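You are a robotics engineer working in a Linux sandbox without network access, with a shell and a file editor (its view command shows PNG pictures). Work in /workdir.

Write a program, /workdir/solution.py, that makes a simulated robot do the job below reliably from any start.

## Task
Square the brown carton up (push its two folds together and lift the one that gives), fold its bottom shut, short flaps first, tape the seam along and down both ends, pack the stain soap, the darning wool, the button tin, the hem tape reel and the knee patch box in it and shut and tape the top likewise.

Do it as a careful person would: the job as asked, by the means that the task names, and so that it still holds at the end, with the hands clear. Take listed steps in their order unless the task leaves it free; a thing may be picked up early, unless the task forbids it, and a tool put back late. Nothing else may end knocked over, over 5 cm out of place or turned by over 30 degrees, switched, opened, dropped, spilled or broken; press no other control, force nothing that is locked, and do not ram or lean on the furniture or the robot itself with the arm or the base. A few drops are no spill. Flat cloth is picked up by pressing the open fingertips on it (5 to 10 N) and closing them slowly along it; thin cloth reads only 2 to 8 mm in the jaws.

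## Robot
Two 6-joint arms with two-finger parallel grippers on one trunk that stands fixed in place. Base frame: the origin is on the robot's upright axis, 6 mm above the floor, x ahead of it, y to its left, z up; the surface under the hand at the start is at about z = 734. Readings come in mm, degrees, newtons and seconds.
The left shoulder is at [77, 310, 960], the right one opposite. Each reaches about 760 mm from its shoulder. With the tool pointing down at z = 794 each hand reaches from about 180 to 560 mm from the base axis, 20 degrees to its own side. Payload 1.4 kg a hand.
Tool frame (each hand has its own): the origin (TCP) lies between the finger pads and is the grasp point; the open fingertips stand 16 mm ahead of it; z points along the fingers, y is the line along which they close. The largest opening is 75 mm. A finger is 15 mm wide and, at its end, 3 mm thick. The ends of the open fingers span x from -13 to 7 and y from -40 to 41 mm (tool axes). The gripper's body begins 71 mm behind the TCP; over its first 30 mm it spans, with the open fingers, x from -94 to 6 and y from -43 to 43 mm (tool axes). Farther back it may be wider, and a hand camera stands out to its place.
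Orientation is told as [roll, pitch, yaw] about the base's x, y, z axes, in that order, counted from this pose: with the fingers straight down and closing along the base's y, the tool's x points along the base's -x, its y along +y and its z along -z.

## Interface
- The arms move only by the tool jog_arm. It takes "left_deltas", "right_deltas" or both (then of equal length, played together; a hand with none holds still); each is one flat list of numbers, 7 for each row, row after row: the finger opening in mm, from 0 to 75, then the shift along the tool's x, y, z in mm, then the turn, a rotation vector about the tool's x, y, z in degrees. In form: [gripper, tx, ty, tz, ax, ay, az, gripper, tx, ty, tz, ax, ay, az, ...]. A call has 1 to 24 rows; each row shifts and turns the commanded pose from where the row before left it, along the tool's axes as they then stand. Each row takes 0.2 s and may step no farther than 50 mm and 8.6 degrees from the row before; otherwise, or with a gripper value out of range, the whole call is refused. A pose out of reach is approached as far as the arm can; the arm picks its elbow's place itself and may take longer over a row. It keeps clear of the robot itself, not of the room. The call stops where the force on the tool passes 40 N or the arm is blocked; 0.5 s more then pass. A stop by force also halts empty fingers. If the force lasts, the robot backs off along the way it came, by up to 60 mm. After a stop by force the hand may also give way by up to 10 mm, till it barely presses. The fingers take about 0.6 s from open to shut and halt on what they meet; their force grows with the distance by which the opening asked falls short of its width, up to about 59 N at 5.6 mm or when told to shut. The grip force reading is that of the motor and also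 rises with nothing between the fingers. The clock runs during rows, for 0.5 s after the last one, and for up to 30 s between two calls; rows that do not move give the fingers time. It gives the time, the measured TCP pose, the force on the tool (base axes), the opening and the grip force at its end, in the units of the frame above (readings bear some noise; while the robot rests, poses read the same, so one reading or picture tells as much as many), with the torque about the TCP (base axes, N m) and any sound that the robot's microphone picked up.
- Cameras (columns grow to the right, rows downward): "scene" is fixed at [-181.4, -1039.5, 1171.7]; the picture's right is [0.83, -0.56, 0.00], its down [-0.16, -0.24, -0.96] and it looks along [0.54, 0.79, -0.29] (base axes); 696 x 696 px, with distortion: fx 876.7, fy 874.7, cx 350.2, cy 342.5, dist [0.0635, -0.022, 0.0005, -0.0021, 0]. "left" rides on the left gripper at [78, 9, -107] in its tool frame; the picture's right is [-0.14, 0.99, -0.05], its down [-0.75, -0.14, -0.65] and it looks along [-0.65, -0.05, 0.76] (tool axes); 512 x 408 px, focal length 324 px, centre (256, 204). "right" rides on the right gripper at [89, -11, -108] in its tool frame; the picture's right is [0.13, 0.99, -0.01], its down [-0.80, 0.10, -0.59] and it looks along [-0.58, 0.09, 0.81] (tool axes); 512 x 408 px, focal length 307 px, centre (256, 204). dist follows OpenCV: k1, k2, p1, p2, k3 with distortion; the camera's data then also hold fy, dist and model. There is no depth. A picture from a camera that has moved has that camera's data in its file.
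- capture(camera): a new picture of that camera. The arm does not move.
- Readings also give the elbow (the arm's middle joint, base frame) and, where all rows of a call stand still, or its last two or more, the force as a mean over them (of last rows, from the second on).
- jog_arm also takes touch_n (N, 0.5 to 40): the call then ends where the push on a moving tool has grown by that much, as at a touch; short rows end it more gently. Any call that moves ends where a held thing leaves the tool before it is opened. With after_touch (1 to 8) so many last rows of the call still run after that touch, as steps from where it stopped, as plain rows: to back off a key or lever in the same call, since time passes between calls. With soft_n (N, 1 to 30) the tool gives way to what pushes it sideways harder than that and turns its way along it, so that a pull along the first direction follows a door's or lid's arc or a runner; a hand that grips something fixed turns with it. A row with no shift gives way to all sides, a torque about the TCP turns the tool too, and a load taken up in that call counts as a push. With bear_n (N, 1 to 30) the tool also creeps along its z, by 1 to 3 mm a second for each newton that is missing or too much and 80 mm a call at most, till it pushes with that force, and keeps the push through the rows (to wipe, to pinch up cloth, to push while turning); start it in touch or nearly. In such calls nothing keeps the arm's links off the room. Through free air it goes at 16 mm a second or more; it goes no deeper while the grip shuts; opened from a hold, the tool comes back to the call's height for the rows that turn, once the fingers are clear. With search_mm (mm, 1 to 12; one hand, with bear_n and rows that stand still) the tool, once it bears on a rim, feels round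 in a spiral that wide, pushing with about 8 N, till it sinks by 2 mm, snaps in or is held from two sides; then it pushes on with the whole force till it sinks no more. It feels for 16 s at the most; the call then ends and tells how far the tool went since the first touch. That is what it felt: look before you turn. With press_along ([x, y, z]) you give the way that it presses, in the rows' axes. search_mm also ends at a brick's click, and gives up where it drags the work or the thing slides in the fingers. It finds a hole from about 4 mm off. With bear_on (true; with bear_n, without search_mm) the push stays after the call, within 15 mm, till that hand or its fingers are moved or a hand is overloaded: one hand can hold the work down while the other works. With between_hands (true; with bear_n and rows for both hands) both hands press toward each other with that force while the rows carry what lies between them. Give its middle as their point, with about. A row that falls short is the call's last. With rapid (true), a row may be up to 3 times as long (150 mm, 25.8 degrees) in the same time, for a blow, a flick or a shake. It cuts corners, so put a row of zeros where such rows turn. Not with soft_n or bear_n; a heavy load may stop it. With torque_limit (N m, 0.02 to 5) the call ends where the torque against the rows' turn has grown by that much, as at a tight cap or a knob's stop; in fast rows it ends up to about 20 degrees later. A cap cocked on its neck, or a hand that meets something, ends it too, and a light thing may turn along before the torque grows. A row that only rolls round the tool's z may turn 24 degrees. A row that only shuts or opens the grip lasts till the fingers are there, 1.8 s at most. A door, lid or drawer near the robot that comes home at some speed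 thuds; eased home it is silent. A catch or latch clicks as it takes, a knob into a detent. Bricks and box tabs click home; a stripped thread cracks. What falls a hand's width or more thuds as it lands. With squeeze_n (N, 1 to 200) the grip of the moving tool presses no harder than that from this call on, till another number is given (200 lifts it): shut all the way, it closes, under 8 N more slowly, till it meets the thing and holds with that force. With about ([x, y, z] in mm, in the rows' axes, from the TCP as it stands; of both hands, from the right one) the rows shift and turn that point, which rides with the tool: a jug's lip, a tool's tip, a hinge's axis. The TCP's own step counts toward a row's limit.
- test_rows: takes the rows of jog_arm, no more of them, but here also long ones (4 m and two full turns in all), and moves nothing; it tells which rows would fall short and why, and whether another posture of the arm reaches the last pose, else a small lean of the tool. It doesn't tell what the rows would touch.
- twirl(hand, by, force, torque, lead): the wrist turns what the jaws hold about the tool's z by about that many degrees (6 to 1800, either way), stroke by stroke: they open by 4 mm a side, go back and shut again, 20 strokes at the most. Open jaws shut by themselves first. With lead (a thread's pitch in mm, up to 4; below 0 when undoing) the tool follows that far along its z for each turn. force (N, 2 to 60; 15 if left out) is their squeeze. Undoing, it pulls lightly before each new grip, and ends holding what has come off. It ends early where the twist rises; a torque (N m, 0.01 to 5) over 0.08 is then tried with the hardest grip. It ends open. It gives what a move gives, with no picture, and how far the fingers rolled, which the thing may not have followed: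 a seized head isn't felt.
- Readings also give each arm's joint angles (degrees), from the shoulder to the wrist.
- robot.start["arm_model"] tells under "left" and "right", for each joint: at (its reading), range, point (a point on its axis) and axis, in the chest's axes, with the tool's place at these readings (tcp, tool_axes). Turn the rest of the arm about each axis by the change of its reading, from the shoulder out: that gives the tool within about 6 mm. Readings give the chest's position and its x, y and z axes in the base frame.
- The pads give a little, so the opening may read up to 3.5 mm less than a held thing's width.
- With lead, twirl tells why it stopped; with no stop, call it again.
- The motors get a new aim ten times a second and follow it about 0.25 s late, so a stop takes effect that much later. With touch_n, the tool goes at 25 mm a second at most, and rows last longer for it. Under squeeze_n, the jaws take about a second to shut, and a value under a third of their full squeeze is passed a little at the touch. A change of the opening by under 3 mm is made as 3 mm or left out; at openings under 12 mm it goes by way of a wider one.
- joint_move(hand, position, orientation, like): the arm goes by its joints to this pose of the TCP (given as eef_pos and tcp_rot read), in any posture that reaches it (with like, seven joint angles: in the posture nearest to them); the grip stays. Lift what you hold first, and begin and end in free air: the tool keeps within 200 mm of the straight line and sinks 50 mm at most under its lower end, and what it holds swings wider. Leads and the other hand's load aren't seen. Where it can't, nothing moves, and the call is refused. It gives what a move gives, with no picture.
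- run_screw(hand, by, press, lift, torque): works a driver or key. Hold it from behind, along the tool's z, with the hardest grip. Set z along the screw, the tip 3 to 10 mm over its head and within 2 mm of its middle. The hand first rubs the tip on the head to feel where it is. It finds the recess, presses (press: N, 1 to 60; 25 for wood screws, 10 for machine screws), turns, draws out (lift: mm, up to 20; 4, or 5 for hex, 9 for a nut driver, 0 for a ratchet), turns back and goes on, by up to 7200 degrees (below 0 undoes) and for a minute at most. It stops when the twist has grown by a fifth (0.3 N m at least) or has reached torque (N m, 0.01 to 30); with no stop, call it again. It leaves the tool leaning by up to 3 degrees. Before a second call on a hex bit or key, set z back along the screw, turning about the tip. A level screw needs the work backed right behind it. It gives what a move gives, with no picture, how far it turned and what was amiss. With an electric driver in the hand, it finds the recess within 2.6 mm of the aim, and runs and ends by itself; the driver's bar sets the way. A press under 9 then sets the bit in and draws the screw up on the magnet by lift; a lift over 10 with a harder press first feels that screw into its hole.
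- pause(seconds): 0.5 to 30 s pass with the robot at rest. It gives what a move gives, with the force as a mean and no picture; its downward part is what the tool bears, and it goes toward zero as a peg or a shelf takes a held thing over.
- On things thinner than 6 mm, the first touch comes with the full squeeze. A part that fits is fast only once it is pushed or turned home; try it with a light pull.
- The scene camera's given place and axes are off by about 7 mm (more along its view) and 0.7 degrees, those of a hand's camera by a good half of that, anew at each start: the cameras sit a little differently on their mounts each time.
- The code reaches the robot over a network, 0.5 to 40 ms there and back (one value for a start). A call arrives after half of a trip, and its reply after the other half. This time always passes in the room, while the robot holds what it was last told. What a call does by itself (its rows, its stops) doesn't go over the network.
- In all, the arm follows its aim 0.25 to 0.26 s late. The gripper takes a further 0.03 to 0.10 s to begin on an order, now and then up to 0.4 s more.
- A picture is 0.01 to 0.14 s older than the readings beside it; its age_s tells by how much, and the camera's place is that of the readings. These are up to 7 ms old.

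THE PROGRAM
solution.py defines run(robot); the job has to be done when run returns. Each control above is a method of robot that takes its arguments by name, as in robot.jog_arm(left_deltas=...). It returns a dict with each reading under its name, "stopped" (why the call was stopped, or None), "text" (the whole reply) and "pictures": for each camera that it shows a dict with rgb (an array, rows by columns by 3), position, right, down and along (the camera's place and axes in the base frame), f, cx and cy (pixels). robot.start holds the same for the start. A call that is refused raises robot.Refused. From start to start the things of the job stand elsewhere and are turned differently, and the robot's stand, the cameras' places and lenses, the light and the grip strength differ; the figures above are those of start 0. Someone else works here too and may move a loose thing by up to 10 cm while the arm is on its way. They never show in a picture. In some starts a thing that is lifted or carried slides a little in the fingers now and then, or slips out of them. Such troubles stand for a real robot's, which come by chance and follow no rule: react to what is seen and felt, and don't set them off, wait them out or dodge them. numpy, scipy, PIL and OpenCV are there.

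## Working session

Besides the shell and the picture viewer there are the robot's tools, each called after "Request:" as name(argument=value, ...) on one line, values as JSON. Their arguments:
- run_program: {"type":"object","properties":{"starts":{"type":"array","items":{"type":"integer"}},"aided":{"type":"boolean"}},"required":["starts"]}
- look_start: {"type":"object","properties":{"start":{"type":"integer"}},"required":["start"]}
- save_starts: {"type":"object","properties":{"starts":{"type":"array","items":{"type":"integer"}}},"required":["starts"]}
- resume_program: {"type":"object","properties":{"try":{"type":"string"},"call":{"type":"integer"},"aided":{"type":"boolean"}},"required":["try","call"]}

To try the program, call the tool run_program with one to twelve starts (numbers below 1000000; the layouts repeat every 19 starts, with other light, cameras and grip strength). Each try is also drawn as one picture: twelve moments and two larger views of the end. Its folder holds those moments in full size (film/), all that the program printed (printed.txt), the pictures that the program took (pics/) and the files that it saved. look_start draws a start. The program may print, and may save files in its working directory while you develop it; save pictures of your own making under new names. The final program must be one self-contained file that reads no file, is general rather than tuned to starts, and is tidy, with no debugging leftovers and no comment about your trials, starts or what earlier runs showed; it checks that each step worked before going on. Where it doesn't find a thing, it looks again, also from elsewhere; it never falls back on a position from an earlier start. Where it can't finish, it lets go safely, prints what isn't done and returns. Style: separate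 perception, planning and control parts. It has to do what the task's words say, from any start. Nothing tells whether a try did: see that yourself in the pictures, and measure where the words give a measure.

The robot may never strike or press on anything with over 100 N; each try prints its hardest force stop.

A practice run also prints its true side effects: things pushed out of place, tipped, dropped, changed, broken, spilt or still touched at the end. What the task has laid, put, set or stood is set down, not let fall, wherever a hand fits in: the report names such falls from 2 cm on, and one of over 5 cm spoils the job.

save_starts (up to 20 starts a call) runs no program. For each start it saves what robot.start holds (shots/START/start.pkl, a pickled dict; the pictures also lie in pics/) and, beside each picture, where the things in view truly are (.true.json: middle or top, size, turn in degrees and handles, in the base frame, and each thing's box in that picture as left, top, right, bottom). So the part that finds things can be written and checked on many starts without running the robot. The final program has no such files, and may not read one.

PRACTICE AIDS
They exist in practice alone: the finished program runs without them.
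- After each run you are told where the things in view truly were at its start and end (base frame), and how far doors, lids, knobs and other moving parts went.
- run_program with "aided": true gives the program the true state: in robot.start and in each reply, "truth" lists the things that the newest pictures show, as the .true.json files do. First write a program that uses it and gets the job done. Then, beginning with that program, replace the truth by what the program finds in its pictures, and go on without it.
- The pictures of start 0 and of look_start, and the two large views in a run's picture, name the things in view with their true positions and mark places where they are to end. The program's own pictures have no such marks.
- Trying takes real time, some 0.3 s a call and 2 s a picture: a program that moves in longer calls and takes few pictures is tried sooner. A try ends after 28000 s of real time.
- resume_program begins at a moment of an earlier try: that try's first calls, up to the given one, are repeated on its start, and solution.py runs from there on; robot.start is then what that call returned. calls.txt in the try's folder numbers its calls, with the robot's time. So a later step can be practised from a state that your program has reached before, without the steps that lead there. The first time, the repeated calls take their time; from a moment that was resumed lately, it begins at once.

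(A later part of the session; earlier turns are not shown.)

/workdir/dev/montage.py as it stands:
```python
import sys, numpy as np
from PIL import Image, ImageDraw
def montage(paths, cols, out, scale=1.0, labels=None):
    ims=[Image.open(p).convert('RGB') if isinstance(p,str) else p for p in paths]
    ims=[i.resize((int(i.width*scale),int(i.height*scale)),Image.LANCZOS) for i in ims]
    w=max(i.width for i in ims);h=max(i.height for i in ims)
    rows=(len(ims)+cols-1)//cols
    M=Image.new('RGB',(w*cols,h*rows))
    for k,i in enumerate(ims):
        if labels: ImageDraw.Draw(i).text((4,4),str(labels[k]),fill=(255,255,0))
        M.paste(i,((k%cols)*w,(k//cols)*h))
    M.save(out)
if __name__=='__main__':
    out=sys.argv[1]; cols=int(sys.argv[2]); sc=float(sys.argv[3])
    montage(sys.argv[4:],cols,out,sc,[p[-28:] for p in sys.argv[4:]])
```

View /workdir/view/m1.png

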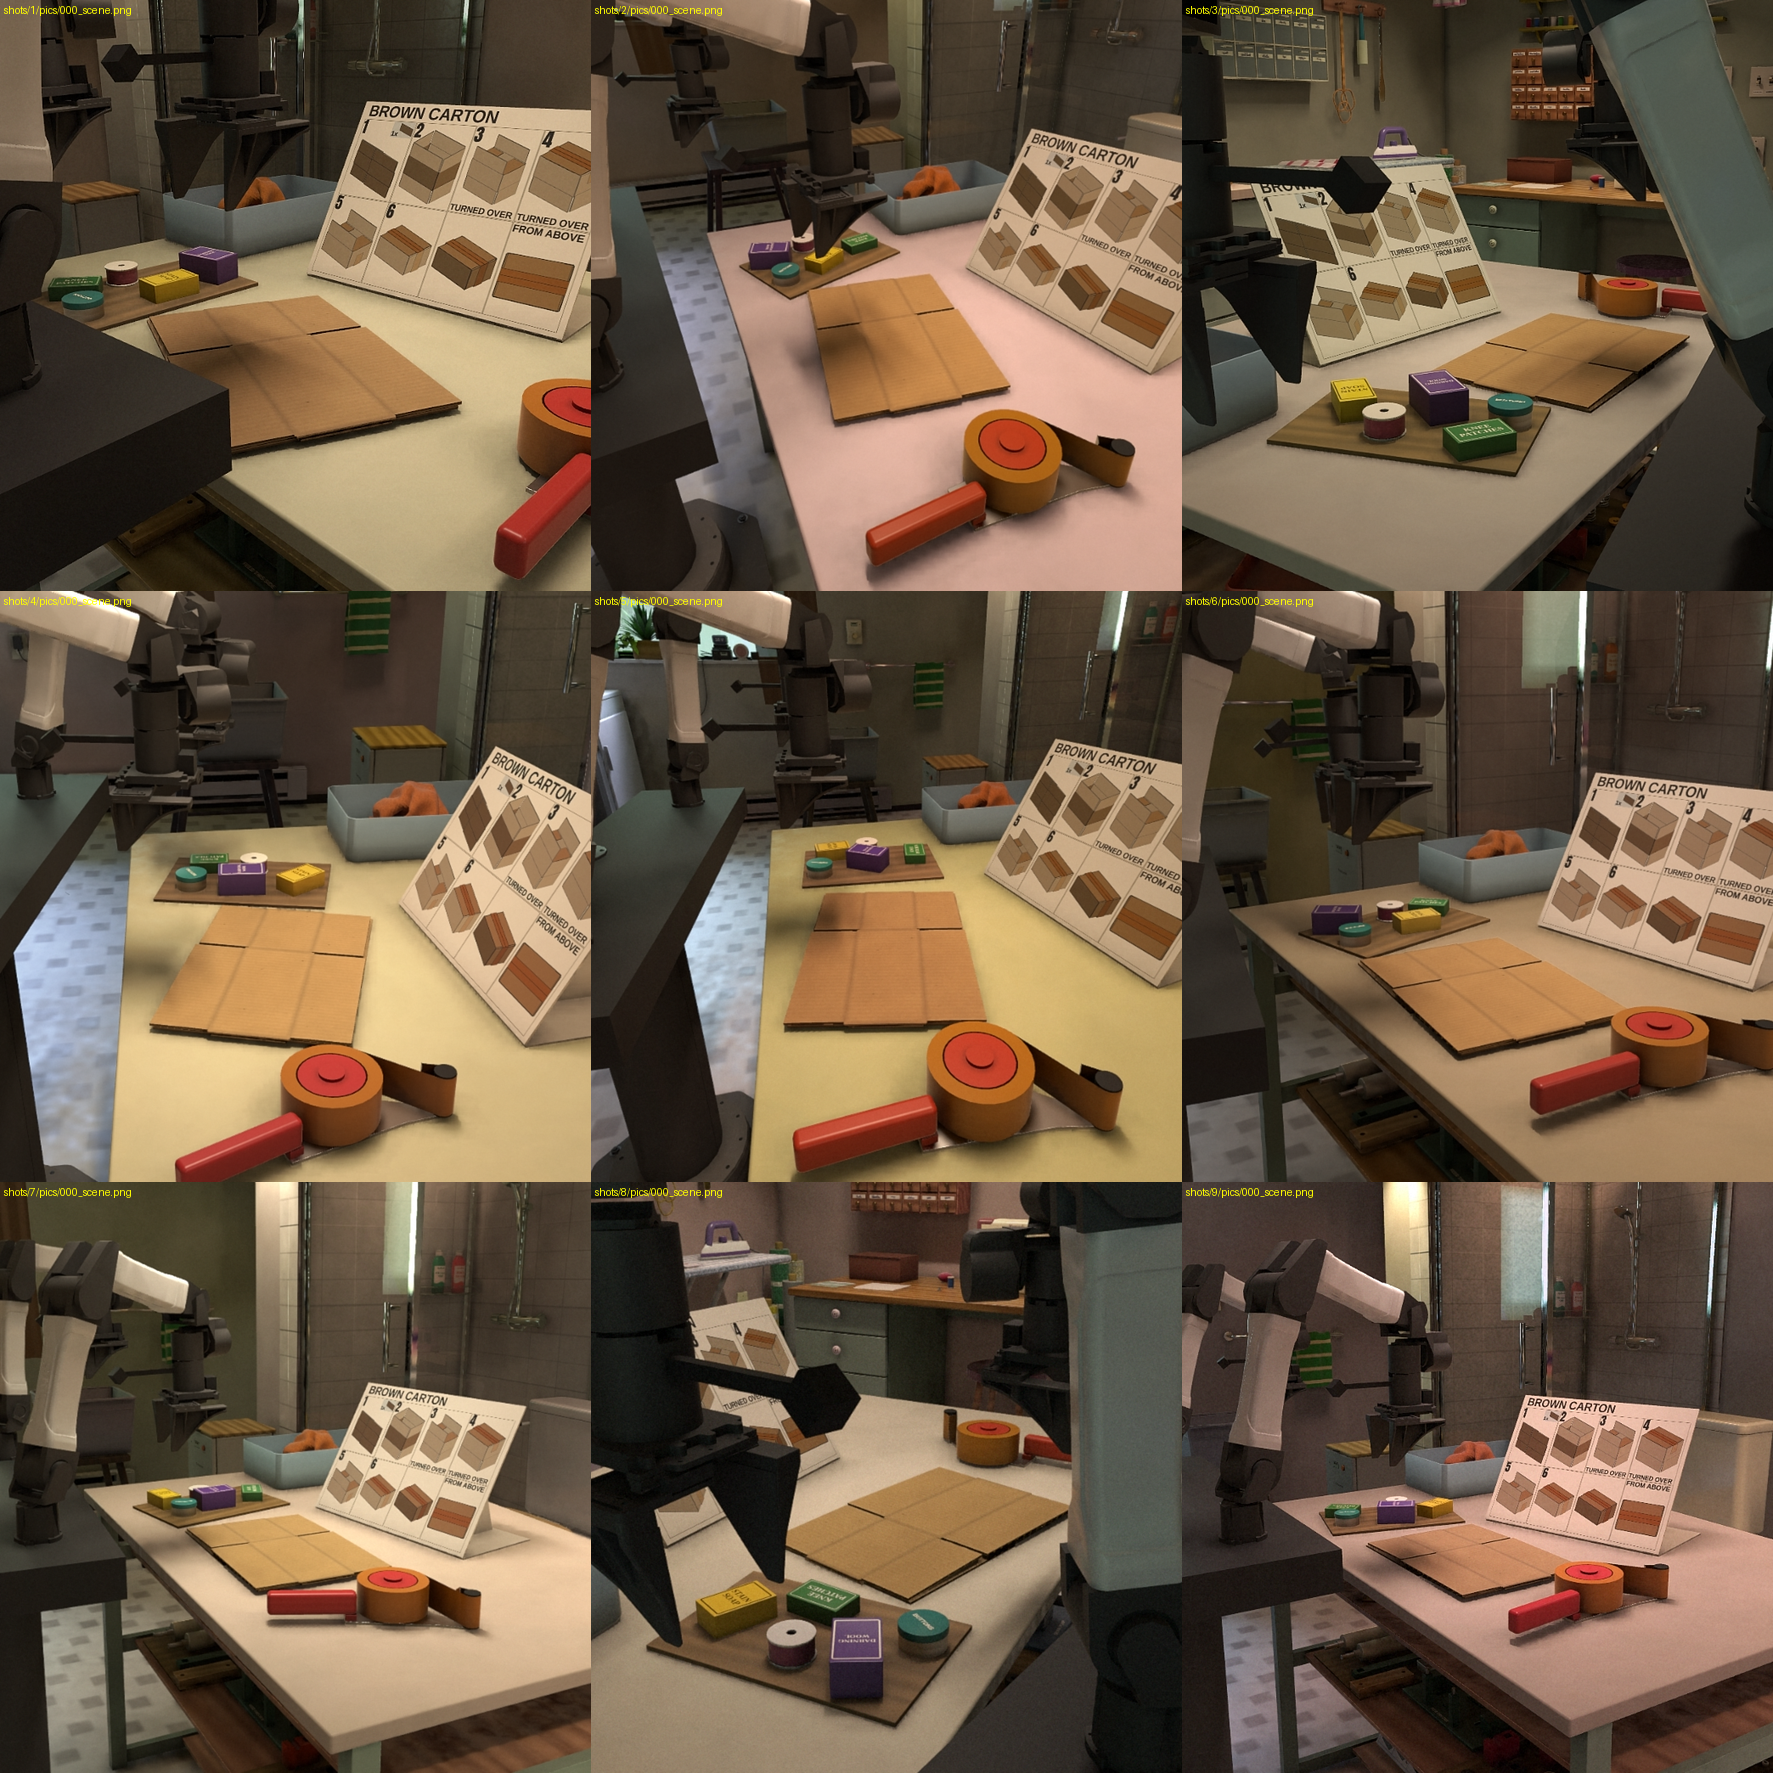

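View /workdir/view/m2.png

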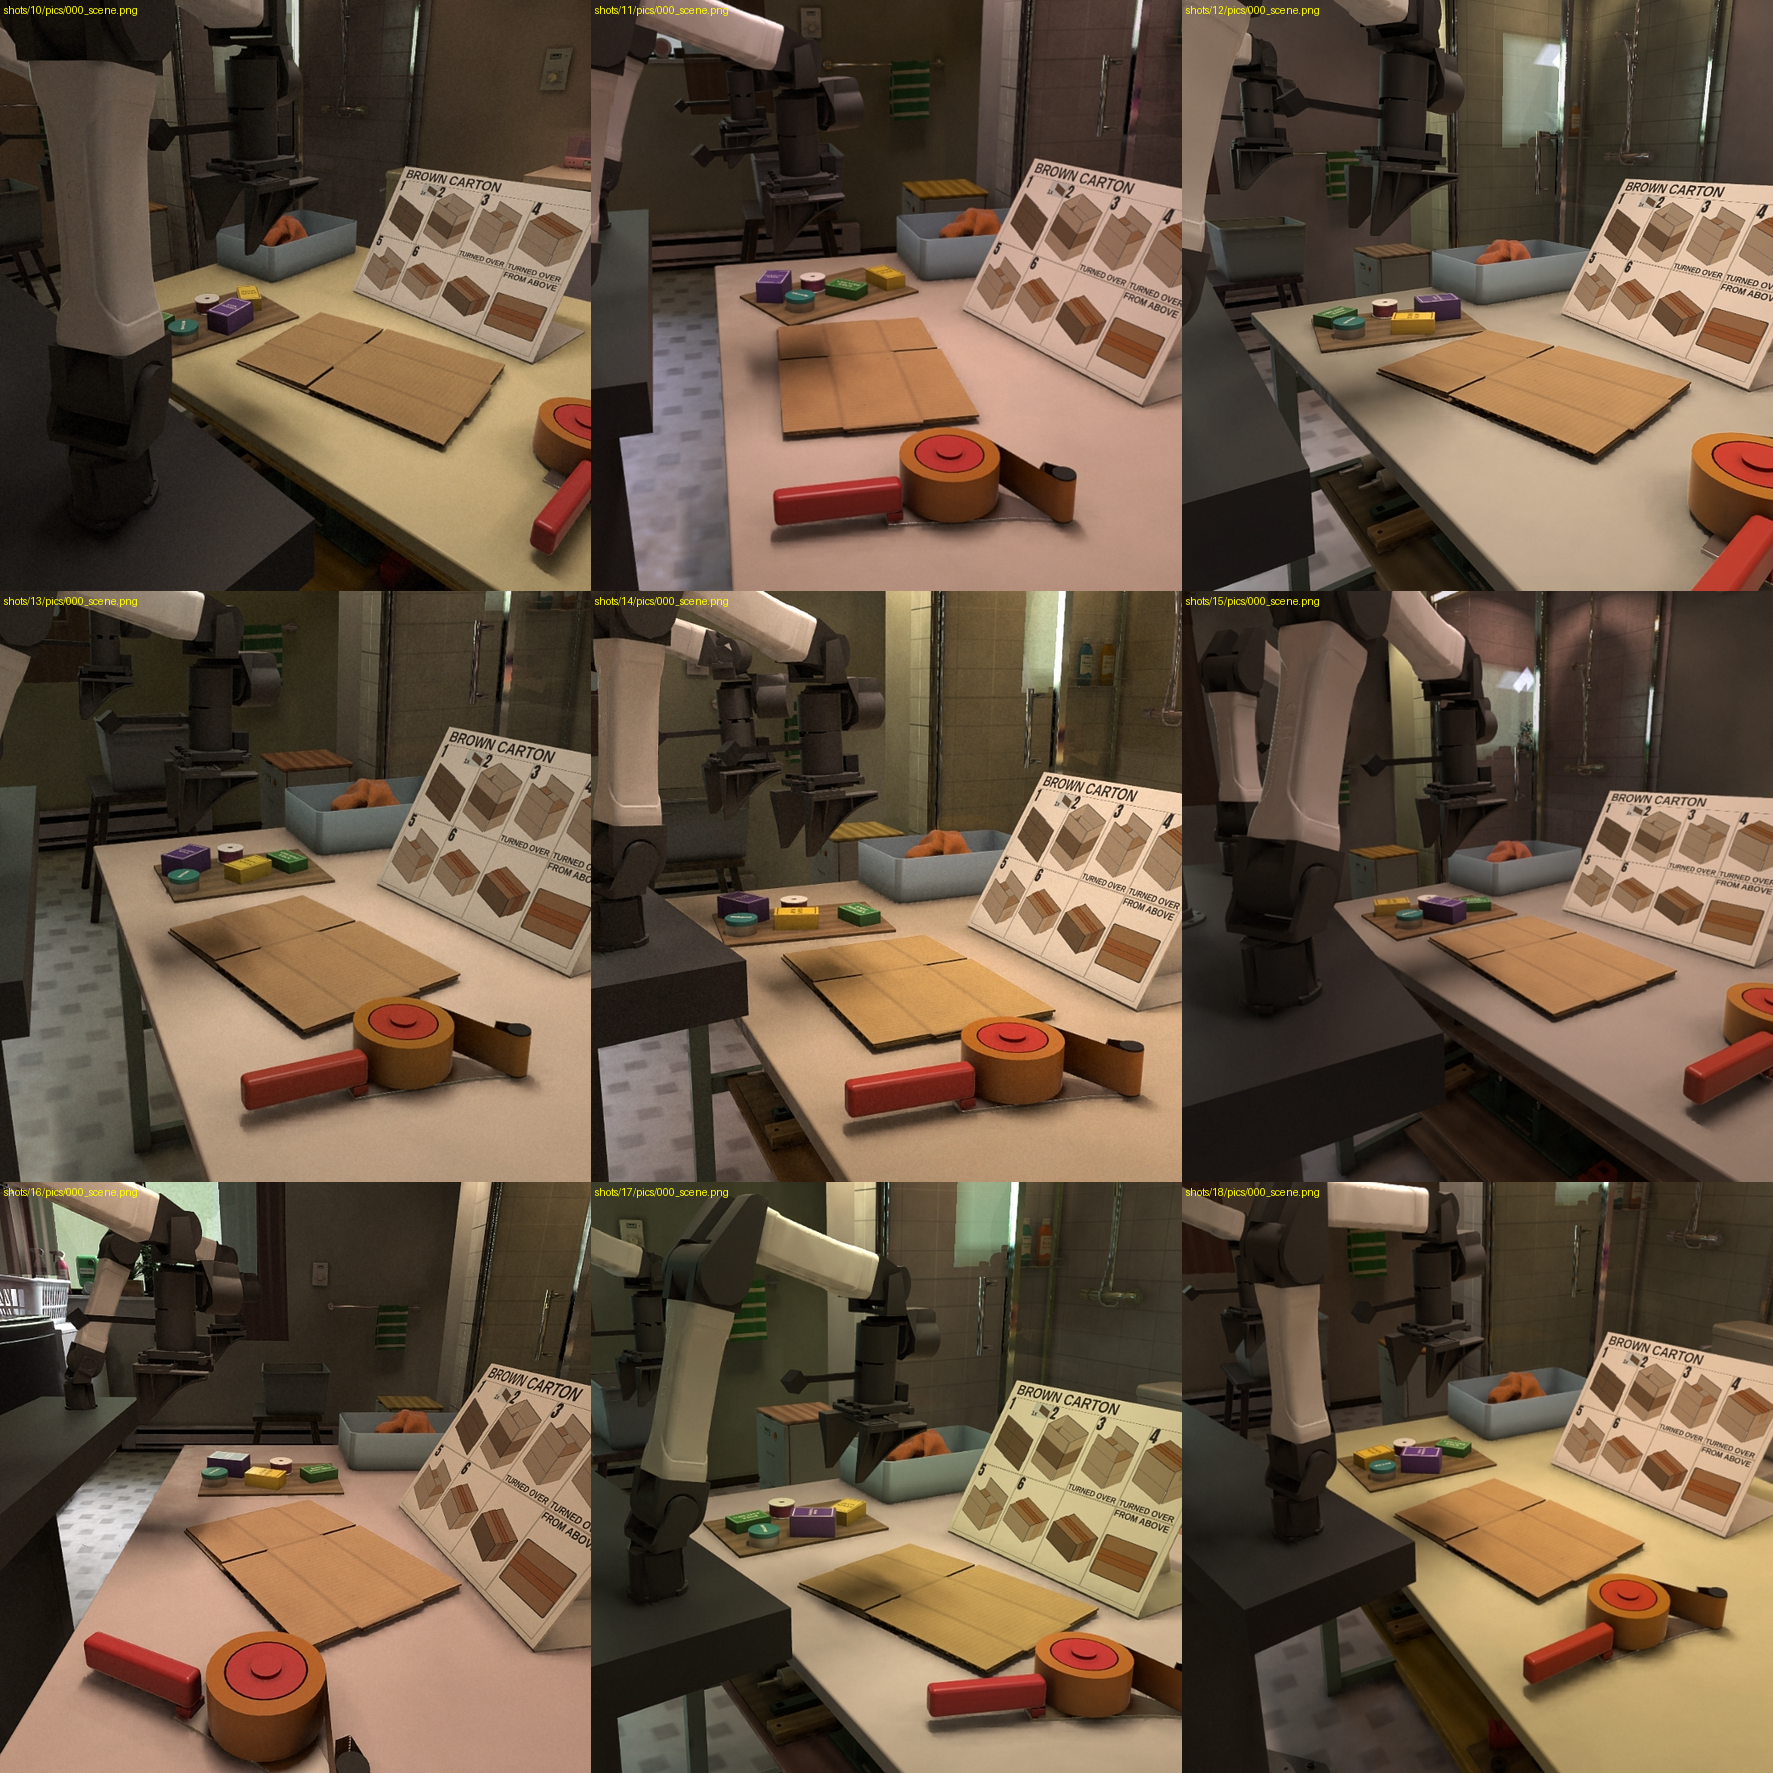

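```bash
cd /workdir; cat > solution.py <<'E'
import numpy as np, json, time, os
from scipy.spatial.transform import Rotation as Rot
R0=np.diag([-1.,1,-1])
def RR(rpy): return Rot.from_euler('xyz',rpy,degrees=True).as_matrix()@R0
def run(robot):
    st=robot.start
    print(os.getcwd(), [k for k in st], [a for a in dir(robot) if not a.startswith('_')])
    cur={'r':st}
    def go(h,p,rpy,g=75):
        r=cur['r']
        p0=np.array(r[h+'_eef_pos']);Ra=RR(r[h+'_tcp_rot']);Rb=RR(rpy)
        rv=Rot.from_matrix(Ra.T@Rb).as_rotvec(degrees=True)
        n=int(max(1,np.ceil(np.linalg.norm(p-p0)/35),np.ceil(np.linalg.norm(rv)/7)))
        rows=[];R=Ra
        for i in range(n):
            rows+=[g,*(R.T@(np.array(p)-p0)/n),*(rv/n)]
            R=R@Rot.from_rotvec(rv/n,degrees=True).as_matrix()
        t=time.time()
        r=robot.jog_arm(**{h+'_deltas':[float(x) for x in rows]})
        print('go',p,rpy,n,'->',r[h+'_eef_pos'],r[h+'_tcp_rot'],r['stopped'],list(r['pictures']),time.time()-t)
        cur['r']=r
        return r
    r=go('right',[330,-500,1000],[0,0,-20])
    print(r['text']); print([k for k in r])
    c=robot.capture(camera='right'); print(c['text']); print([k for k in c]); 
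    for t in c.get('truth',[]): print(t)
    for i in range(3):
        r=robot.jog_arm(right_deltas=[75,0,0,0,0,0,0]); print('zero',r['time'],r['right_eef_pos'],r['right_tcp_rot'],r['right_wrist_force'])
    cur['r']=r
    r=go('right',[400,-600,950],[0,0,-20])
    c=robot.capture(camera='right')
    for t in c.get('truth',[]): print(t)
    r=go('right',[500,-620,930],[0,20,-20])
    c=robot.capture(camera='right')
    for t in c.get('truth',[]): print(t)
    c=robot.capture(camera='scene')
    r=go('right',[450,-150,1000],[0,-30,0])
    r=go('right',[560,-100,1050],[0,-50,0])
    c=robot.capture(camera='right')
    for t in c.get('truth',[]): print(t)
    c=robot.capture(camera='scene')
    r=robot.test_rows(right_deltas=[75,0,0,300,0,0,0]); print(r)
E
```

```text
(no output)
```

Request:
run_program(starts=[0], aided=true)

```text
start 0: the program ran to its end; ended at 11 s after 15 calls; force stops 0; side effects: none; picture: runs/002_start0/film.png
truly, at the start (base frame, mm): stain soap middle [551.0, 109.0, 754.0], turned -174.0 degrees; brown carton inside top [454.0, -152.0, 813.0], turned -72.0 degrees; darning wool middle [459.0, 69.0, 760.0], turned 110.0 degrees; button tin middle [356.0, 53.0, 754.0], turned -112.0 degrees; hem tape reel middle [458.0, 171.0, 754.0], turned 121.0 degrees; knee patch box middle [358.0, 139.0, 751.0], turned -122.0 degrees; brown carton left bottom flap middle [405.0, -131.0, 743.0], turned to 0.0 degrees (shut 90.0, open 0.0); brown carton front bottom flap middle [412.0, -166.0, 736.0], turned to 0.0 degrees (shut 90.0, open 0.0); brown carton back bottom flap middle [458.0, -308.0, 745.0], turned to 0.0 degrees (shut 90.0, open 0.0); brown carton left wall middle [486.0, -105.0, 743.0], turned to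 2.0 degrees (shut 90.0, open 0.0); brown carton right bottom flap middle [472.0, -341.0, 739.0], turned to -0.0 degrees (shut 90.0, open 0.0); brown carton back wall middle [542.0, -281.0, 745.0], turned to 178.0 degrees (shut 90.0, open 0.0); brown carton right wall middle [553.0, -315.0, 739.0], turned to 2.0 degrees (shut 90.0, open 0.0); brown carton left top flap middle [567.0, -79.0, 743.0], turned to 0.0 degrees (shut 90.0, open 0.0); brown carton front top flap middle [581.0, -111.0, 736.0], turned to 0.0 degrees (shut 90.0, open 0.0); brown carton back top flap middle [627.0, -254.0, 745.0], turned to 0.0 degrees (shut 90.0, open 0.0)
truly, at the end (base frame, mm): stain soap middle [551.0, 109.0, 754.0], turned -174.0 degrees; brown carton inside top [454.0, -152.0, 813.0], turned -72.0 degrees; darning wool middle [459.0, 69.0, 760.0], turned 110.0 degrees; button tin middle [356.0, 53.0, 754.0], turned -112.0 degrees; hem tape reel middle [458.0, 171.0, 754.0], turned 121.0 degrees; knee patch box middle [358.0, 139.0, 751.0], turned -122.0 degrees; brown carton left top flap middle [567.0, -79.0, 743.0], turned to 0.0 degrees (shut 90.0, open 0.0); brown carton front top flap middle [581.0, -111.0, 736.0], turned to 0.0 degrees (shut 90.0, open 0.0); brown carton left wall middle [486.0, -105.0, 743.0], turned to 2.0 degrees (shut 90.0, open 0.0); brown carton back top flap middle [627.0, -254.0, 745.0], turned to 0.0 degrees (shut 90.0, open 0.0); brown carton left bottom flap middle [405.0, -131.0, 743.0], turned to 0.0 degrees (shut 90.0, open 0.0); brown carton back wall middle [542.0, -281.0, 745.0], turned to 178.0 degrees (shut 90.0, open 0.0); brown carton front bottom flap middle [412.0, -166.0, 736.0], turned to 0.0 degrees (shut 90.0, open 0.0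); brown carton right top flap middle [634.0, -289.0, 739.0], turned to -0.0 degrees (shut 90.0, open 0.0); brown carton right wall middle [553.0, -315.0, 739.0], turned to 2.0 degrees (shut 90.0, open 0.0); brown carton back bottom flap middle [458.0, -308.0, 745.0], turned to 0.0 degrees (shut 90.0, open 0.0)
truly, parts that move: brown carton left bottom flap turns from 90 (shut) to 0 (open) degrees: 0 at the start, 0 to 0 on the way, 0 at the end; brown carton front bottom flap turns from 90 (shut) to 0 (open) degrees: 0 at the start, 0 to 0 on the way, 0 at the end; brown carton back bottom flap turns from 90 (shut) to 0 (open) degrees: 0 at the start, 0 to 0 on the way, 0 at the end; brown carton left wall turns from 90 (shut) to 0 (open) degrees: 2 at the start, 2 to 2 on the way, 2 at the end; brown carton right bottom flap turns from 90 (shut) to 0 (open) degrees: -0 at the start, -0 to -0 on the way, -0 at the end; brown carton back wall turns from 90 (shut) to 0 (open) degrees: 178 at the start, 178 to 178 on the way, 178 at the end; brown carton right wall turns from 90 (shut) to 0 (open) degrees: 2 at the start, 2 to 2 on the way, 2 at the end; brown carton left top flap turns from 90 (shut) to 0 (open) degrees: 0 at the start, 0 to 0 on the way, 0 at the end
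 [740.0, 767.0]}, {'name': 'hem tape reel', 'centre': [458.0, 171.0, 754.0], 'size': [50.0, 48.0, 28.0], 'yaw': 121.0, 'tilt': 0, 'foot_top_z': [740.0, 768.0]}, {'name': 'knee patch box', 'centre': [358.0, 139.0, 751.0], 'size': [70.0, 45.0, 22.0], 'yaw': -122.0, 'tilt': 0, 'foot_top_z': [740.0, 762.0]}, {'name': 'brown carton left top flap', 'centre': [567.0, -79.0, 743.0], 'handles': [[595.0, -70.0, 743.0]], 'moves': 'turns', 'axis': [-0.31, 0.95, -0.03], 'pivot': [530.0, -91.0, 743.0], 'now': 0.0, 'shut_open': [90.0, 0.0]}, {'name': 'brown carton front top flap', 'centre': [581.0, -111.0, 736.0], 'handles': [[609.0, -102.0, 736.0]], 'moves': 'turns', 'axis': [0.31, -0.95, 0.0], 'pivot': [545.0, -123.0, 736.0], 'now': 0.0, 'shut_open': [90.0, 0.0]}, {'name': 'brown carton left wall', 'centre': [486.0, -105.0, 743.0], 'moves': 'turns', 'axis': [-0.95, -0.31, 0.0], 'pivot': [509.0, -177.0, 744.0], 'now': 2.0, 'shut_open': [90.0, 0.0]}, {'name': 'brown carton back top flap', 'centre': [627.0, -254.0, 745.0], 'handles': [[655.0, -245.0, 745.0]], 'moves': 'turns', 'axis': [-0.31, 0.95, 0.0], 'pivot': [590.0, -266.0, 745.0], 'now': 0.0, 'shut_open': [90.0, 0.0]}, {'name': 'brown carton left bottom flap', 'centre': [405.0, -131.0, 743.0], 'handles': [[384.0, -163.0, 743.0]], 'moves': 'turns', 'axis': [0.31, -0.95, 0.03], 'pivot': [441.0, -119.0, 743.0], 'now': 0.0, 'shut_open': [90.0, 0.0]}, {'name': 'brown carton back wall', 'centre': [542.0, -281.0, 745.0], 'moves': 'turns', 'axis': [-0.95, -0.31, 0.0], 'pivot': [576.0, -386.0, 743.0], 'now': 178.0, 'shut_open': [90.0, 0.0]}, {'name': 'brown carton front bottom flap', 'centre': [412.0, -166.0, 736.0], 'handles': [[373.0, -141.0, 736.0]], 'moves': 'turns', 'axis': [-0.31, 0.95, 0.0], 'pivot': [448.0, -154.0, 736.0], 'now': 0.0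, 'shut_open': [90.0, 0.0]}, {'name': 'brown carton right top flap', 'centre': [634.0, -289.0, 739.0], 'handles': [[662.0, -280.0, 739.0]], 'moves': 'turns', 'axis': [0.31, -0.95, 0.03], 'pivot': [598.0, -300.0, 739.0], 'now': -0.0, 'shut_open': [90.0, 0.0]}, {'name': 'brown carton right wall', 'centre': [553.0, -315.0, 739.0], 'moves': 'turns', 'axis': [-0.95, -0.31, 0.0], 'pivot': [530.0, -243.0, 738.0], 'now': 2.0, 'shut_open': [90.0, 0.0]}, {'name': 'brown carton back bottom flap', 'centre': [458.0, -308.0, 745.0], 'handles': [[440.0, -351.0, 745.0]], 'moves': 'turns', 'axis': [0.31, -0.95, 0.0], 'pivot': [494.0, -297.0, 745.0], 'now': 0.0, 'shut_open': [90.0, 0.0]}], 'pictures': {}}
```

```bash
cd /workdir; ls -R runs | head -60; cut -c1-330 runs/002_start0/printed.txt | grep -v "brown carton [a-z]* " | head -120; cat runs/002_start0/calls.txt
```

```text
runs:
002_start0

runs/002_start0:
calls.txt
film
film.png
pics
printed.txt
solution.py

runs/002_start0/film:
00_0s.png
01_0s.png
02_6s.png
03_6s.png
04_6s.png
05_6s.png
06_6s.png
07_11s.png
08_11s.png
09_11s.png
10_11s.png
11_11s.png

runs/002_start0/pics:
000_left.json
000_left.png
000_right.json
000_right.png
000_scene.json
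000_scene.png
002_right.json
002_right.png
008_right.json
008_right.png
010_right.json
010_right.png
011_scene.json
011_scene.png
014_right.json
014_right.png
015_scene.json
015_scene.png
/workdir/runs/002_start0 ['stopped', 'text', 'time', 'left_eef_pos', 'left_tcp_rot', 'left_wrist_force', 'left_moment', 'left_opening', 'left_finger_force', 'left_joint angles', 'left_elbow', 'right_eef_pos', 'right_tcp_rot', 'right_wrist_force', 'right_moment', 'right_opening', 'right_finger_force', 'right_joint angles', 'right
go [330, -500, 1000] [0, 0, -20] 9 -> [331.4, -499.2, 998.9] [-0.3, -1.9, -21.2] None [] 1.7685019969940186
time: 2.4
left_eef_pos: [269.2, 447.0, 985.6]
left_tcp_rot: [0.4, 1.7, 0.6]
left_wrist_force: [-0.1, -0.8, -0.1]
left_moment: [0.06, -0.03, 0.01]
left_opening: 75.1
left_finger_force: 0.0
left_joint angles: [-29.5, 5.7, 0.0, 97.6, 78.0, 91.2, -28.9]
left_elbow: [100.1, 323.0, 1223.0]
right_eef_pos: [331.4, -499.2, 998.9]
right_tcp_rot: [-0.3, -1.9, -21.2]
right_wrist_force: [-4.5, 2.6, -3.4]
right_moment: [0.04, -0.15, -0.08]
right_opening: 75.1
right_finger_force: 0.0
right_joint angles: [-34.6, 22.7, 0.0, 72.6, 82.8, 89.8, -13.4]
right_elbow: [159.9, -369.0, 1204.0]
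right joints allow a turn about the tool's z of: [140.0, -100.0]
chest position: [-0.0, -0.2, 960.0]
chest axes: [[1.0, 0.0, 0.0], [0.0, 1.0, 0.0001], [0.0, -0.0001, 1.0]]
['stopped', 'text', 'time', 'left_eef_pos', 'left_tcp_rot', 'left_wrist_force', 'left_moment', 'left_opening', 'left_finger_force', 'left_joint angles', 'left_elbow', 'right_eef_pos', 'right_tcp_rot', 'right_wrist_force', 'right_moment', 'right_opening', 'right_finger_force', 'right_joint angles', 'right_elbow', "right joints al
taken
['stopped', 'text', 'taken', 'truth', 'pictures']
{'name': 'stain soap', 'centre': [551.0, 109.0, 754.0], 'size': [45.0, 75.0, 28.0], 'yaw': -174.0, 'tilt': 0, 'foot_top_z': [740.0, 768.0]}
{'name': 'brown carton inside', 'top': [454.0, -152.0, 813.0], 'size': [208.0, 138.0], 'yaw': -72.0}
{'name': 'darning wool', 'centre': [459.0, 69.0, 760.0], 'size': [50.0, 80.0, 40.0], 'yaw': 110.0, 'tilt': 0, 'foot_top_z': [740.0, 780.0]}
{'name': 'button tin', 'centre': [356.0, 53.0, 754.0], 'size': [54.0, 54.0, 27.0], 'yaw': -112.0, 'tilt': 0, 'foot_top_z': [740.0, 767.0]}
{'name': 'hem tape reel', 'centre': [458.0, 171.0, 754.0], 'size': [50.0, 48.0, 28.0], 'yaw': 121.0, 'tilt': 0, 'foot_top_z': [740.0, 768.0]}
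{'name': 'knee patch box', 'centre': [358.0, 139.0, 751.0], 'size': [70.0, 45.0, 22.0], 'yaw': -122.0, 'tilt': 0, 'foot_top_z': [740.0, 762.0]}
{'name': 'red tape gun', 'centre': [485.0, -549.0, 763.0], 'size': [307.0, 125.0, 58.0], 'yaw': -8.0, 'tilt': 0, 'foot_top_z': [734.0, 792.0], 'handles': [[390.0, -553.0, 763.0]]}
zero 3.1 [328.2, -497.9, 999.6] [-0.1, -1.0, -20.7] [-4.7, 4.0, -3.1]
zero 3.8 [328.2, -497.9, 999.6] [-0.1, -1.0, -20.6] [-5.1, 3.3, -2.9]
zero 4.5 [328.2, -497.9, 999.6] [-0.1, -1.0, -20.6] [-5.4, 3.8, -3.1]
go [400, -600, 950] [0, 0, -20] 4 -> [368.0, -548.6, 973.1] [-0.2, -1.1, -20.5] None [] 0.7981061935424805
{'name': 'stain soap', 'centre': [551.0, 109.0, 754.0], 'size': [45.0, 75.0, 28.0], 'yaw': -174.0, 'tilt': 0, 'foot_top_z': [740.0, 768.0]}
{'name': 'brown carton inside', 'top': [454.0, -152.0, 813.0], 'size': [208.0, 138.0], 'yaw': -72.0}
{'name': 'darning wool', 'centre': [459.0, 69.0, 760.0], 'size': [50.0, 80.0, 40.0], 'yaw': 110.0, 'tilt': 0, 'foot_top_z': [740.0, 780.0]}
{'name': 'button tin', 'centre': [356.0, 53.0, 754.0], 'size': [54.0, 54.0, 27.0], 'yaw': -112.0, 'tilt': 0, 'foot_top_z': [740.0, 767.0]}
{'name': 'hem tape reel', 'centre': [458.0, 171.0, 754.0], 'size': [50.0, 48.0, 28.0], 'yaw': 121.0, 'tilt': 0, 'foot_top_z': [740.0, 768.0]}
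{'name': 'knee patch box', 'centre': [358.0, 139.0, 751.0], 'size': [70.0, 45.0, 22.0], 'yaw': -122.0, 'tilt': 0, 'foot_top_z': [740.0, 762.0]}
{'name': 'red tape gun', 'centre': [485.0, -549.0, 763.0], 'size': [307.0, 125.0, 58.0], 'yaw': -8.0, 'tilt': 0, 'foot_top_z': [734.0, 792.0], 'handles': [[390.0, -553.0, 763.0]]}
go [500, -620, 930] [0, 20, -20] 5 -> [367.4, -548.1, 973.4] [-0.1, -1.0, -20.4] None [] 0.5471081733703613
{'name': 'stain soap', 'centre': [551.0, 109.0, 754.0], 'size': [45.0, 75.0, 28.0], 'yaw': -174.0, 'tilt': 0, 'foot_top_z': [740.0, 768.0]}
{'name': 'brown carton inside', 'top': [454.0, -152.0, 813.0], 'size': [208.0, 138.0], 'yaw': -72.0}
{'name': 'darning wool', 'centre': [459.0, 69.0, 760.0], 'size': [50.0, 80.0, 40.0], 'yaw': 110.0, 'tilt': 0, 'foot_top_z': [740.0, 780.0]}
{'name': 'button tin', 'centre': [356.0, 53.0, 754.0], 'size': [54.0, 54.0, 27.0], 'yaw': -112.0, 'tilt': 0, 'foot_top_z': [740.0, 767.0]}
{'name': 'hem tape reel', 'centre': [458.0, 171.0, 754.0], 'size': [50.0, 48.0, 28.0], 'yaw': 121.0, 'tilt': 0, 'foot_top_z': [740.0, 768.0]}
{'name': 'knee patch box', 'centre': [358.0, 139.0, 751.0], 'size': [70.0, 45.0, 22.0], 'yaw': -122.0, 'tilt': 0, 'foot_top_z': [740.0, 762.0]}
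{'name': 'red tape gun', 'centre': [485.0, -549.0, 763.0], 'size': [307.0, 125.0, 58.0], 'yaw': -8.0, 'tilt': 0, 'foot_top_z': [734.0, 792.0], 'handles': [[390.0, -553.0, 763.0]]}
go [450, -150, 1000] [0, -30, 0] 12 -> [432.7, -152.9, 995.4] [0.6, -27.0, 2.0] None [] 2.015202760696411
go [560, -100, 1050] [0, -50, 0] 5 -> [561.7, -106.5, 1055.1] [1.2, -49.9, -2.6] None [] 1.0394039154052734
{'name': 'stain soap', 'centre': [551.0, 109.0, 754.0], 'size': [45.0, 75.0, 28.0], 'yaw': -174.0, 'tilt': 0, 'foot_top_z': [740.0, 768.0]}
{'name': 'brown carton inside', 'top': [454.0, -152.0, 813.0], 'size': [208.0, 138.0], 'yaw': -72.0}
{'name': 'darning wool', 'centre': [459.0, 69.0, 760.0], 'size': [50.0, 80.0, 40.0], 'yaw': 110.0, 'tilt': 0, 'foot_top_z': [740.0, 780.0]}
{'name': 'button tin', 'centre': [356.0, 53.0, 754.0], 'size': [54.0, 54.0, 27.0], 'yaw': -112.0, 'tilt': 0, 'foot_top_z': [740.0, 767.0]}
{'name': 'hem tape reel', 'centre': [458.0, 171.0, 754.0], 'size': [50.0, 48.0, 28.0], 'yaw': 121.0, 'tilt': 0, 'foot_top_z': [740.0, 768.0]}
{'name': 'knee patch box', 'centre': [358.0, 139.0, 751.0], 'size': [70.0, 45.0, 22.0], 'yaw': -122.0, 'tilt': 0, 'foot_top_z': [740.0, 762.0]}
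{'stopped': None, 'text': 'right hand would fall short: row 1 (row 1: the arm is stretched; short by 161.0 mm and 0.0 degrees; no clear posture reaches the last pose from here)', 'right hand would fall short': 'row 1 (row 1: the arm is stretched; short by 161.0 mm and 0.0 degrees; no clear posture reaches the last pose from here
1 2.4 s jog_arm
2 2.4 s capture
3 3.1 s jog_arm
4 3.8 s jog_arm
5 4.5 s jog_arm
6 5.6 s jog_arm
7 5.6 s capture
8 6.3 s jog_arm
9 6.4 s capture
10 6.4 s capture
11 9.4 s jog_arm
12 10.9 s jog_arm
13 10.9 s capture
14 10.9 s capture
15 11.0 s test_rows
```

View /workdir/runs/002_start0/film.png

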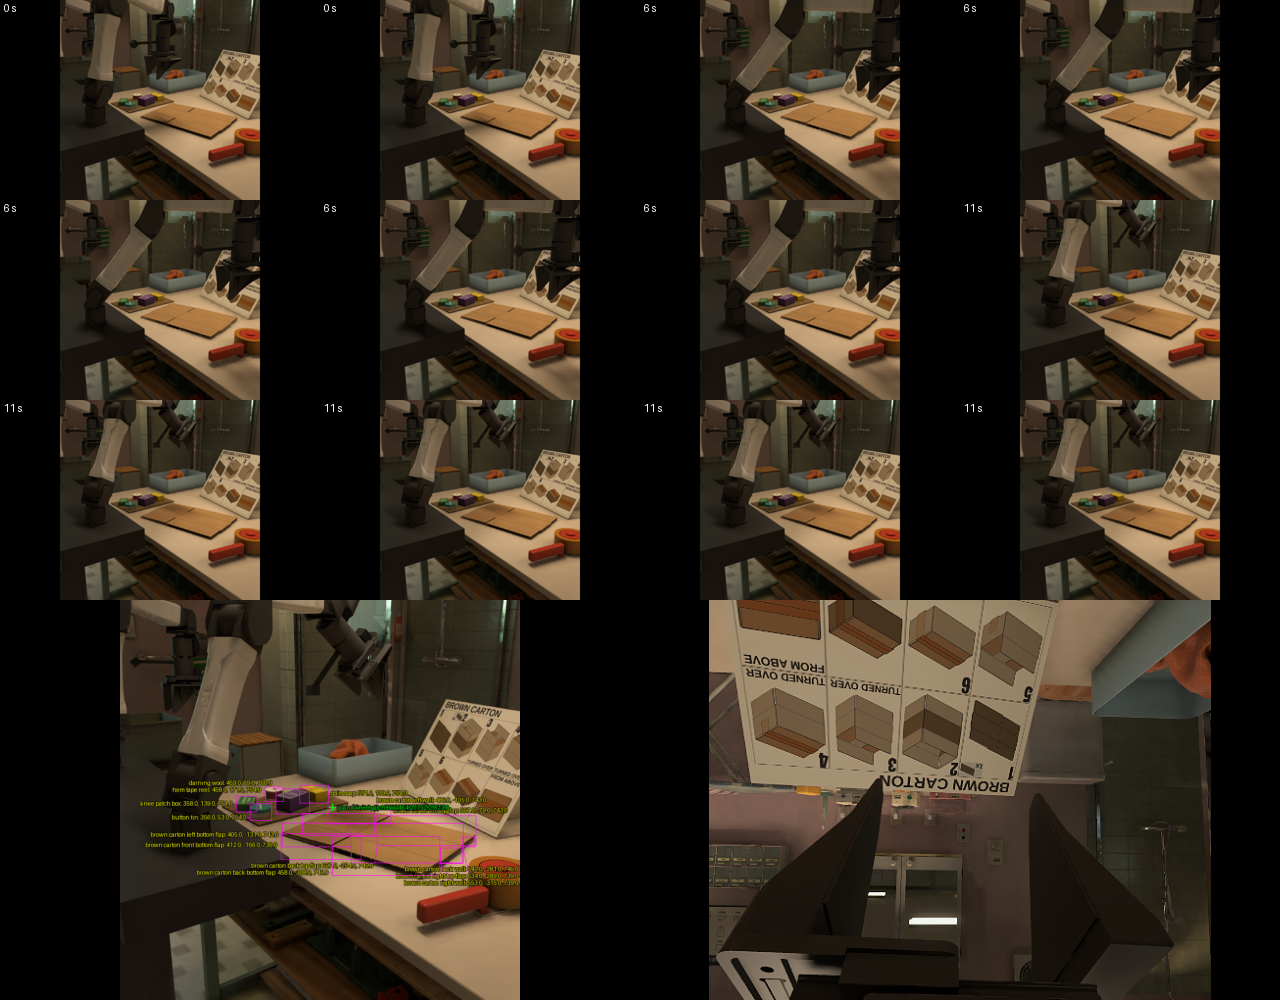

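```bash
cd /workdir; python3 - <<'E'
import sys; sys.path.insert(0,'dev')
from montage import *
d='runs/002_start0/pics/'
ims=[Image.open(d+n).rotate(180) for n in ['002_right.png','008_right.png','014_right.png']]+[Image.open(d+'015_scene.png').crop((200,0,696,408))]
montage(ims,2,'view/a.png',1.7)
E
```

```text
(no output)
```

View /workdir/view/a.png

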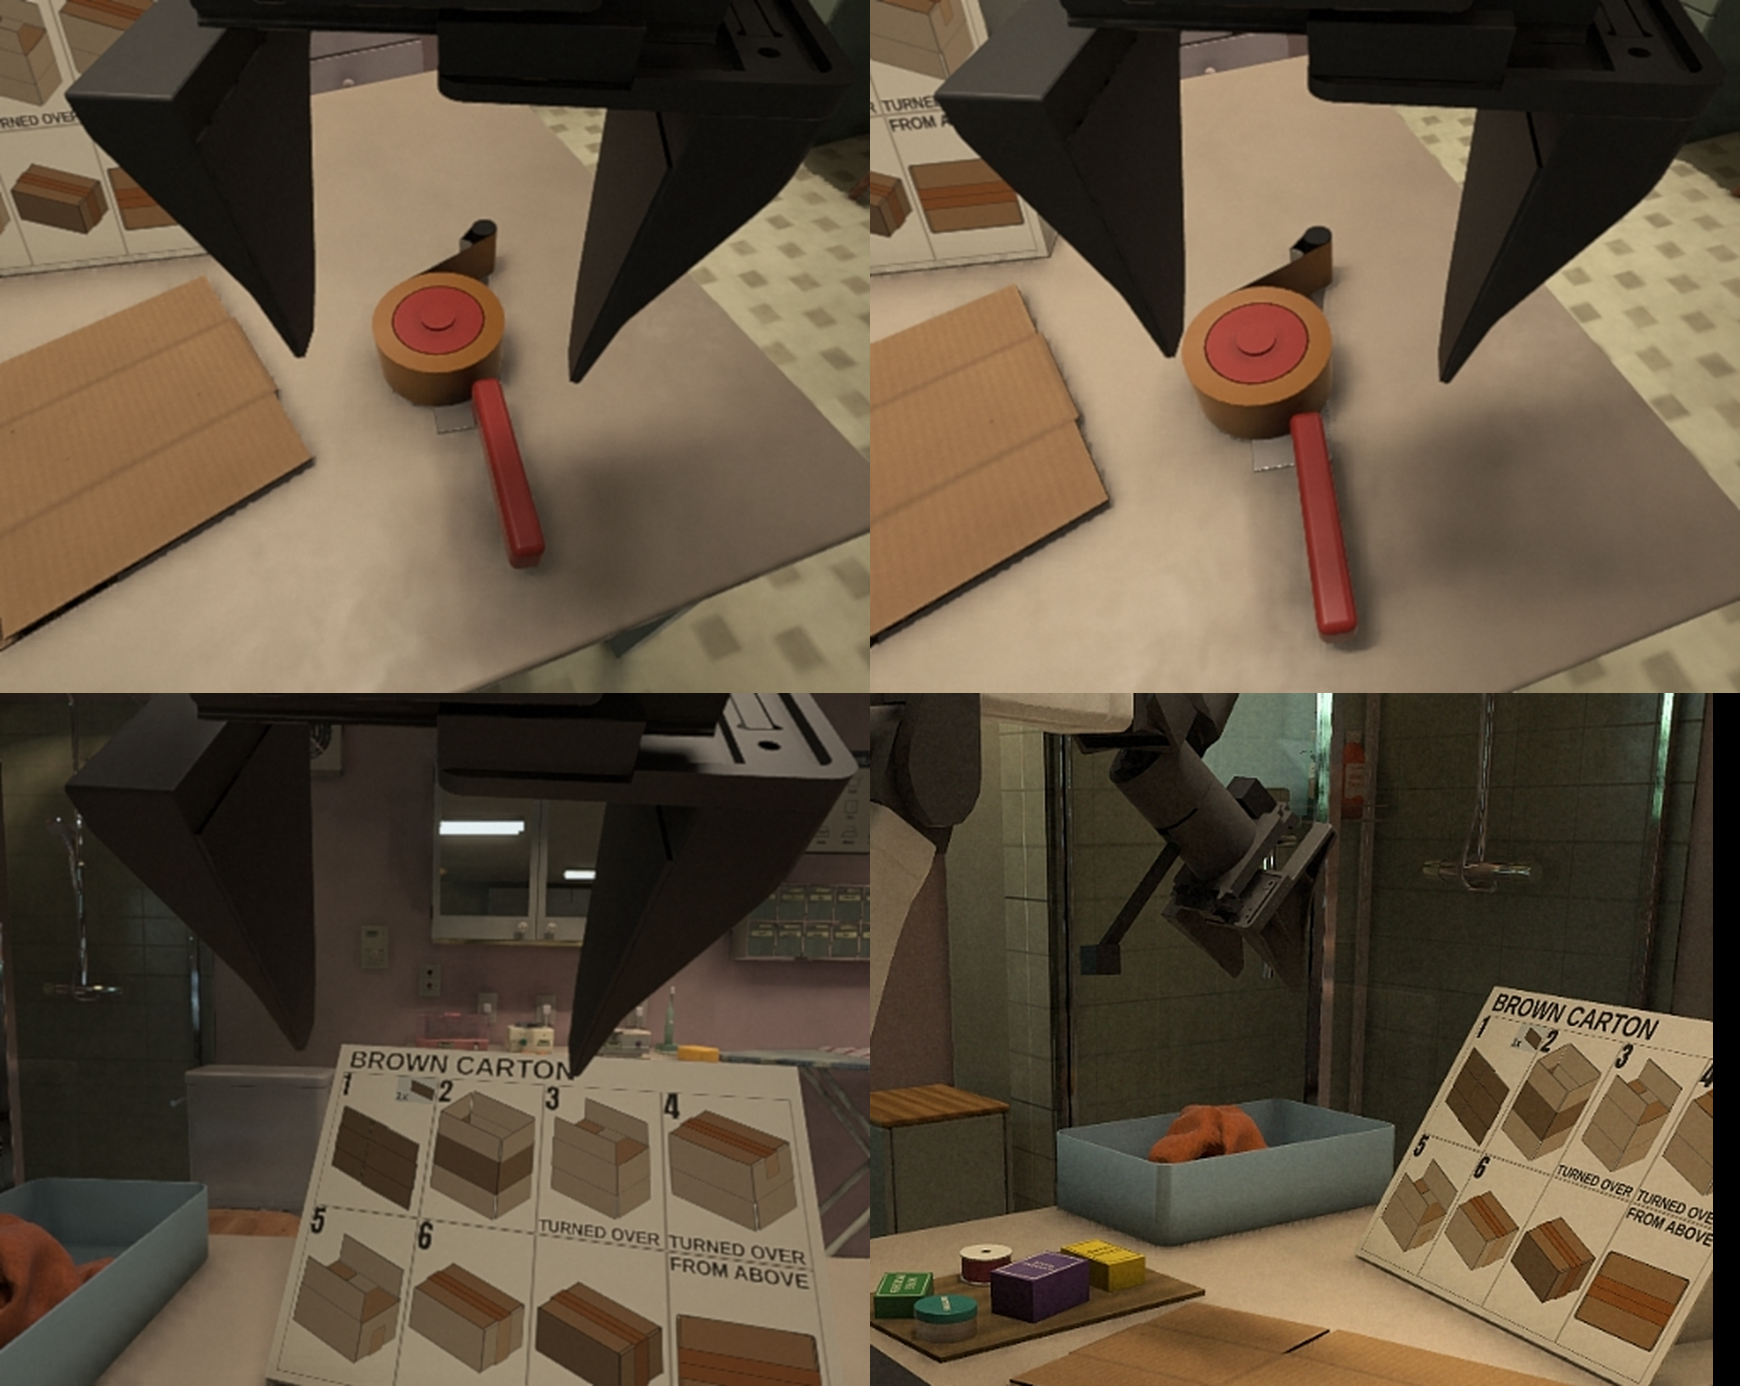

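```bash
cd /workdir; python3 - <<'E'
import sys; sys.path.insert(0,'dev')
from montage import *
def c(s,b,n='scene'): 
    i=Image.open(f'shots/{s}/pics/000_{n}.png').crop(b); return i.resize((800,int(800*i.height/i.width)),Image.LANCZOS)
ims=[c(2,(440,460,680,620)),c(5,(420,490,660,650)),c(16,(200,510,480,696)),c(8,(390,240,540,340))]
i=Image.open('runs/002_start0/pics/008_right.png').rotate(180).crop((170,115,320,215)); ims.append(i.resize((800,533),Image.LANCZOS))
ims.append(c(3,(440,290,580,383)))
montage(ims,2,'view/a.png',1.0)
E
```

```text
(no output)
```

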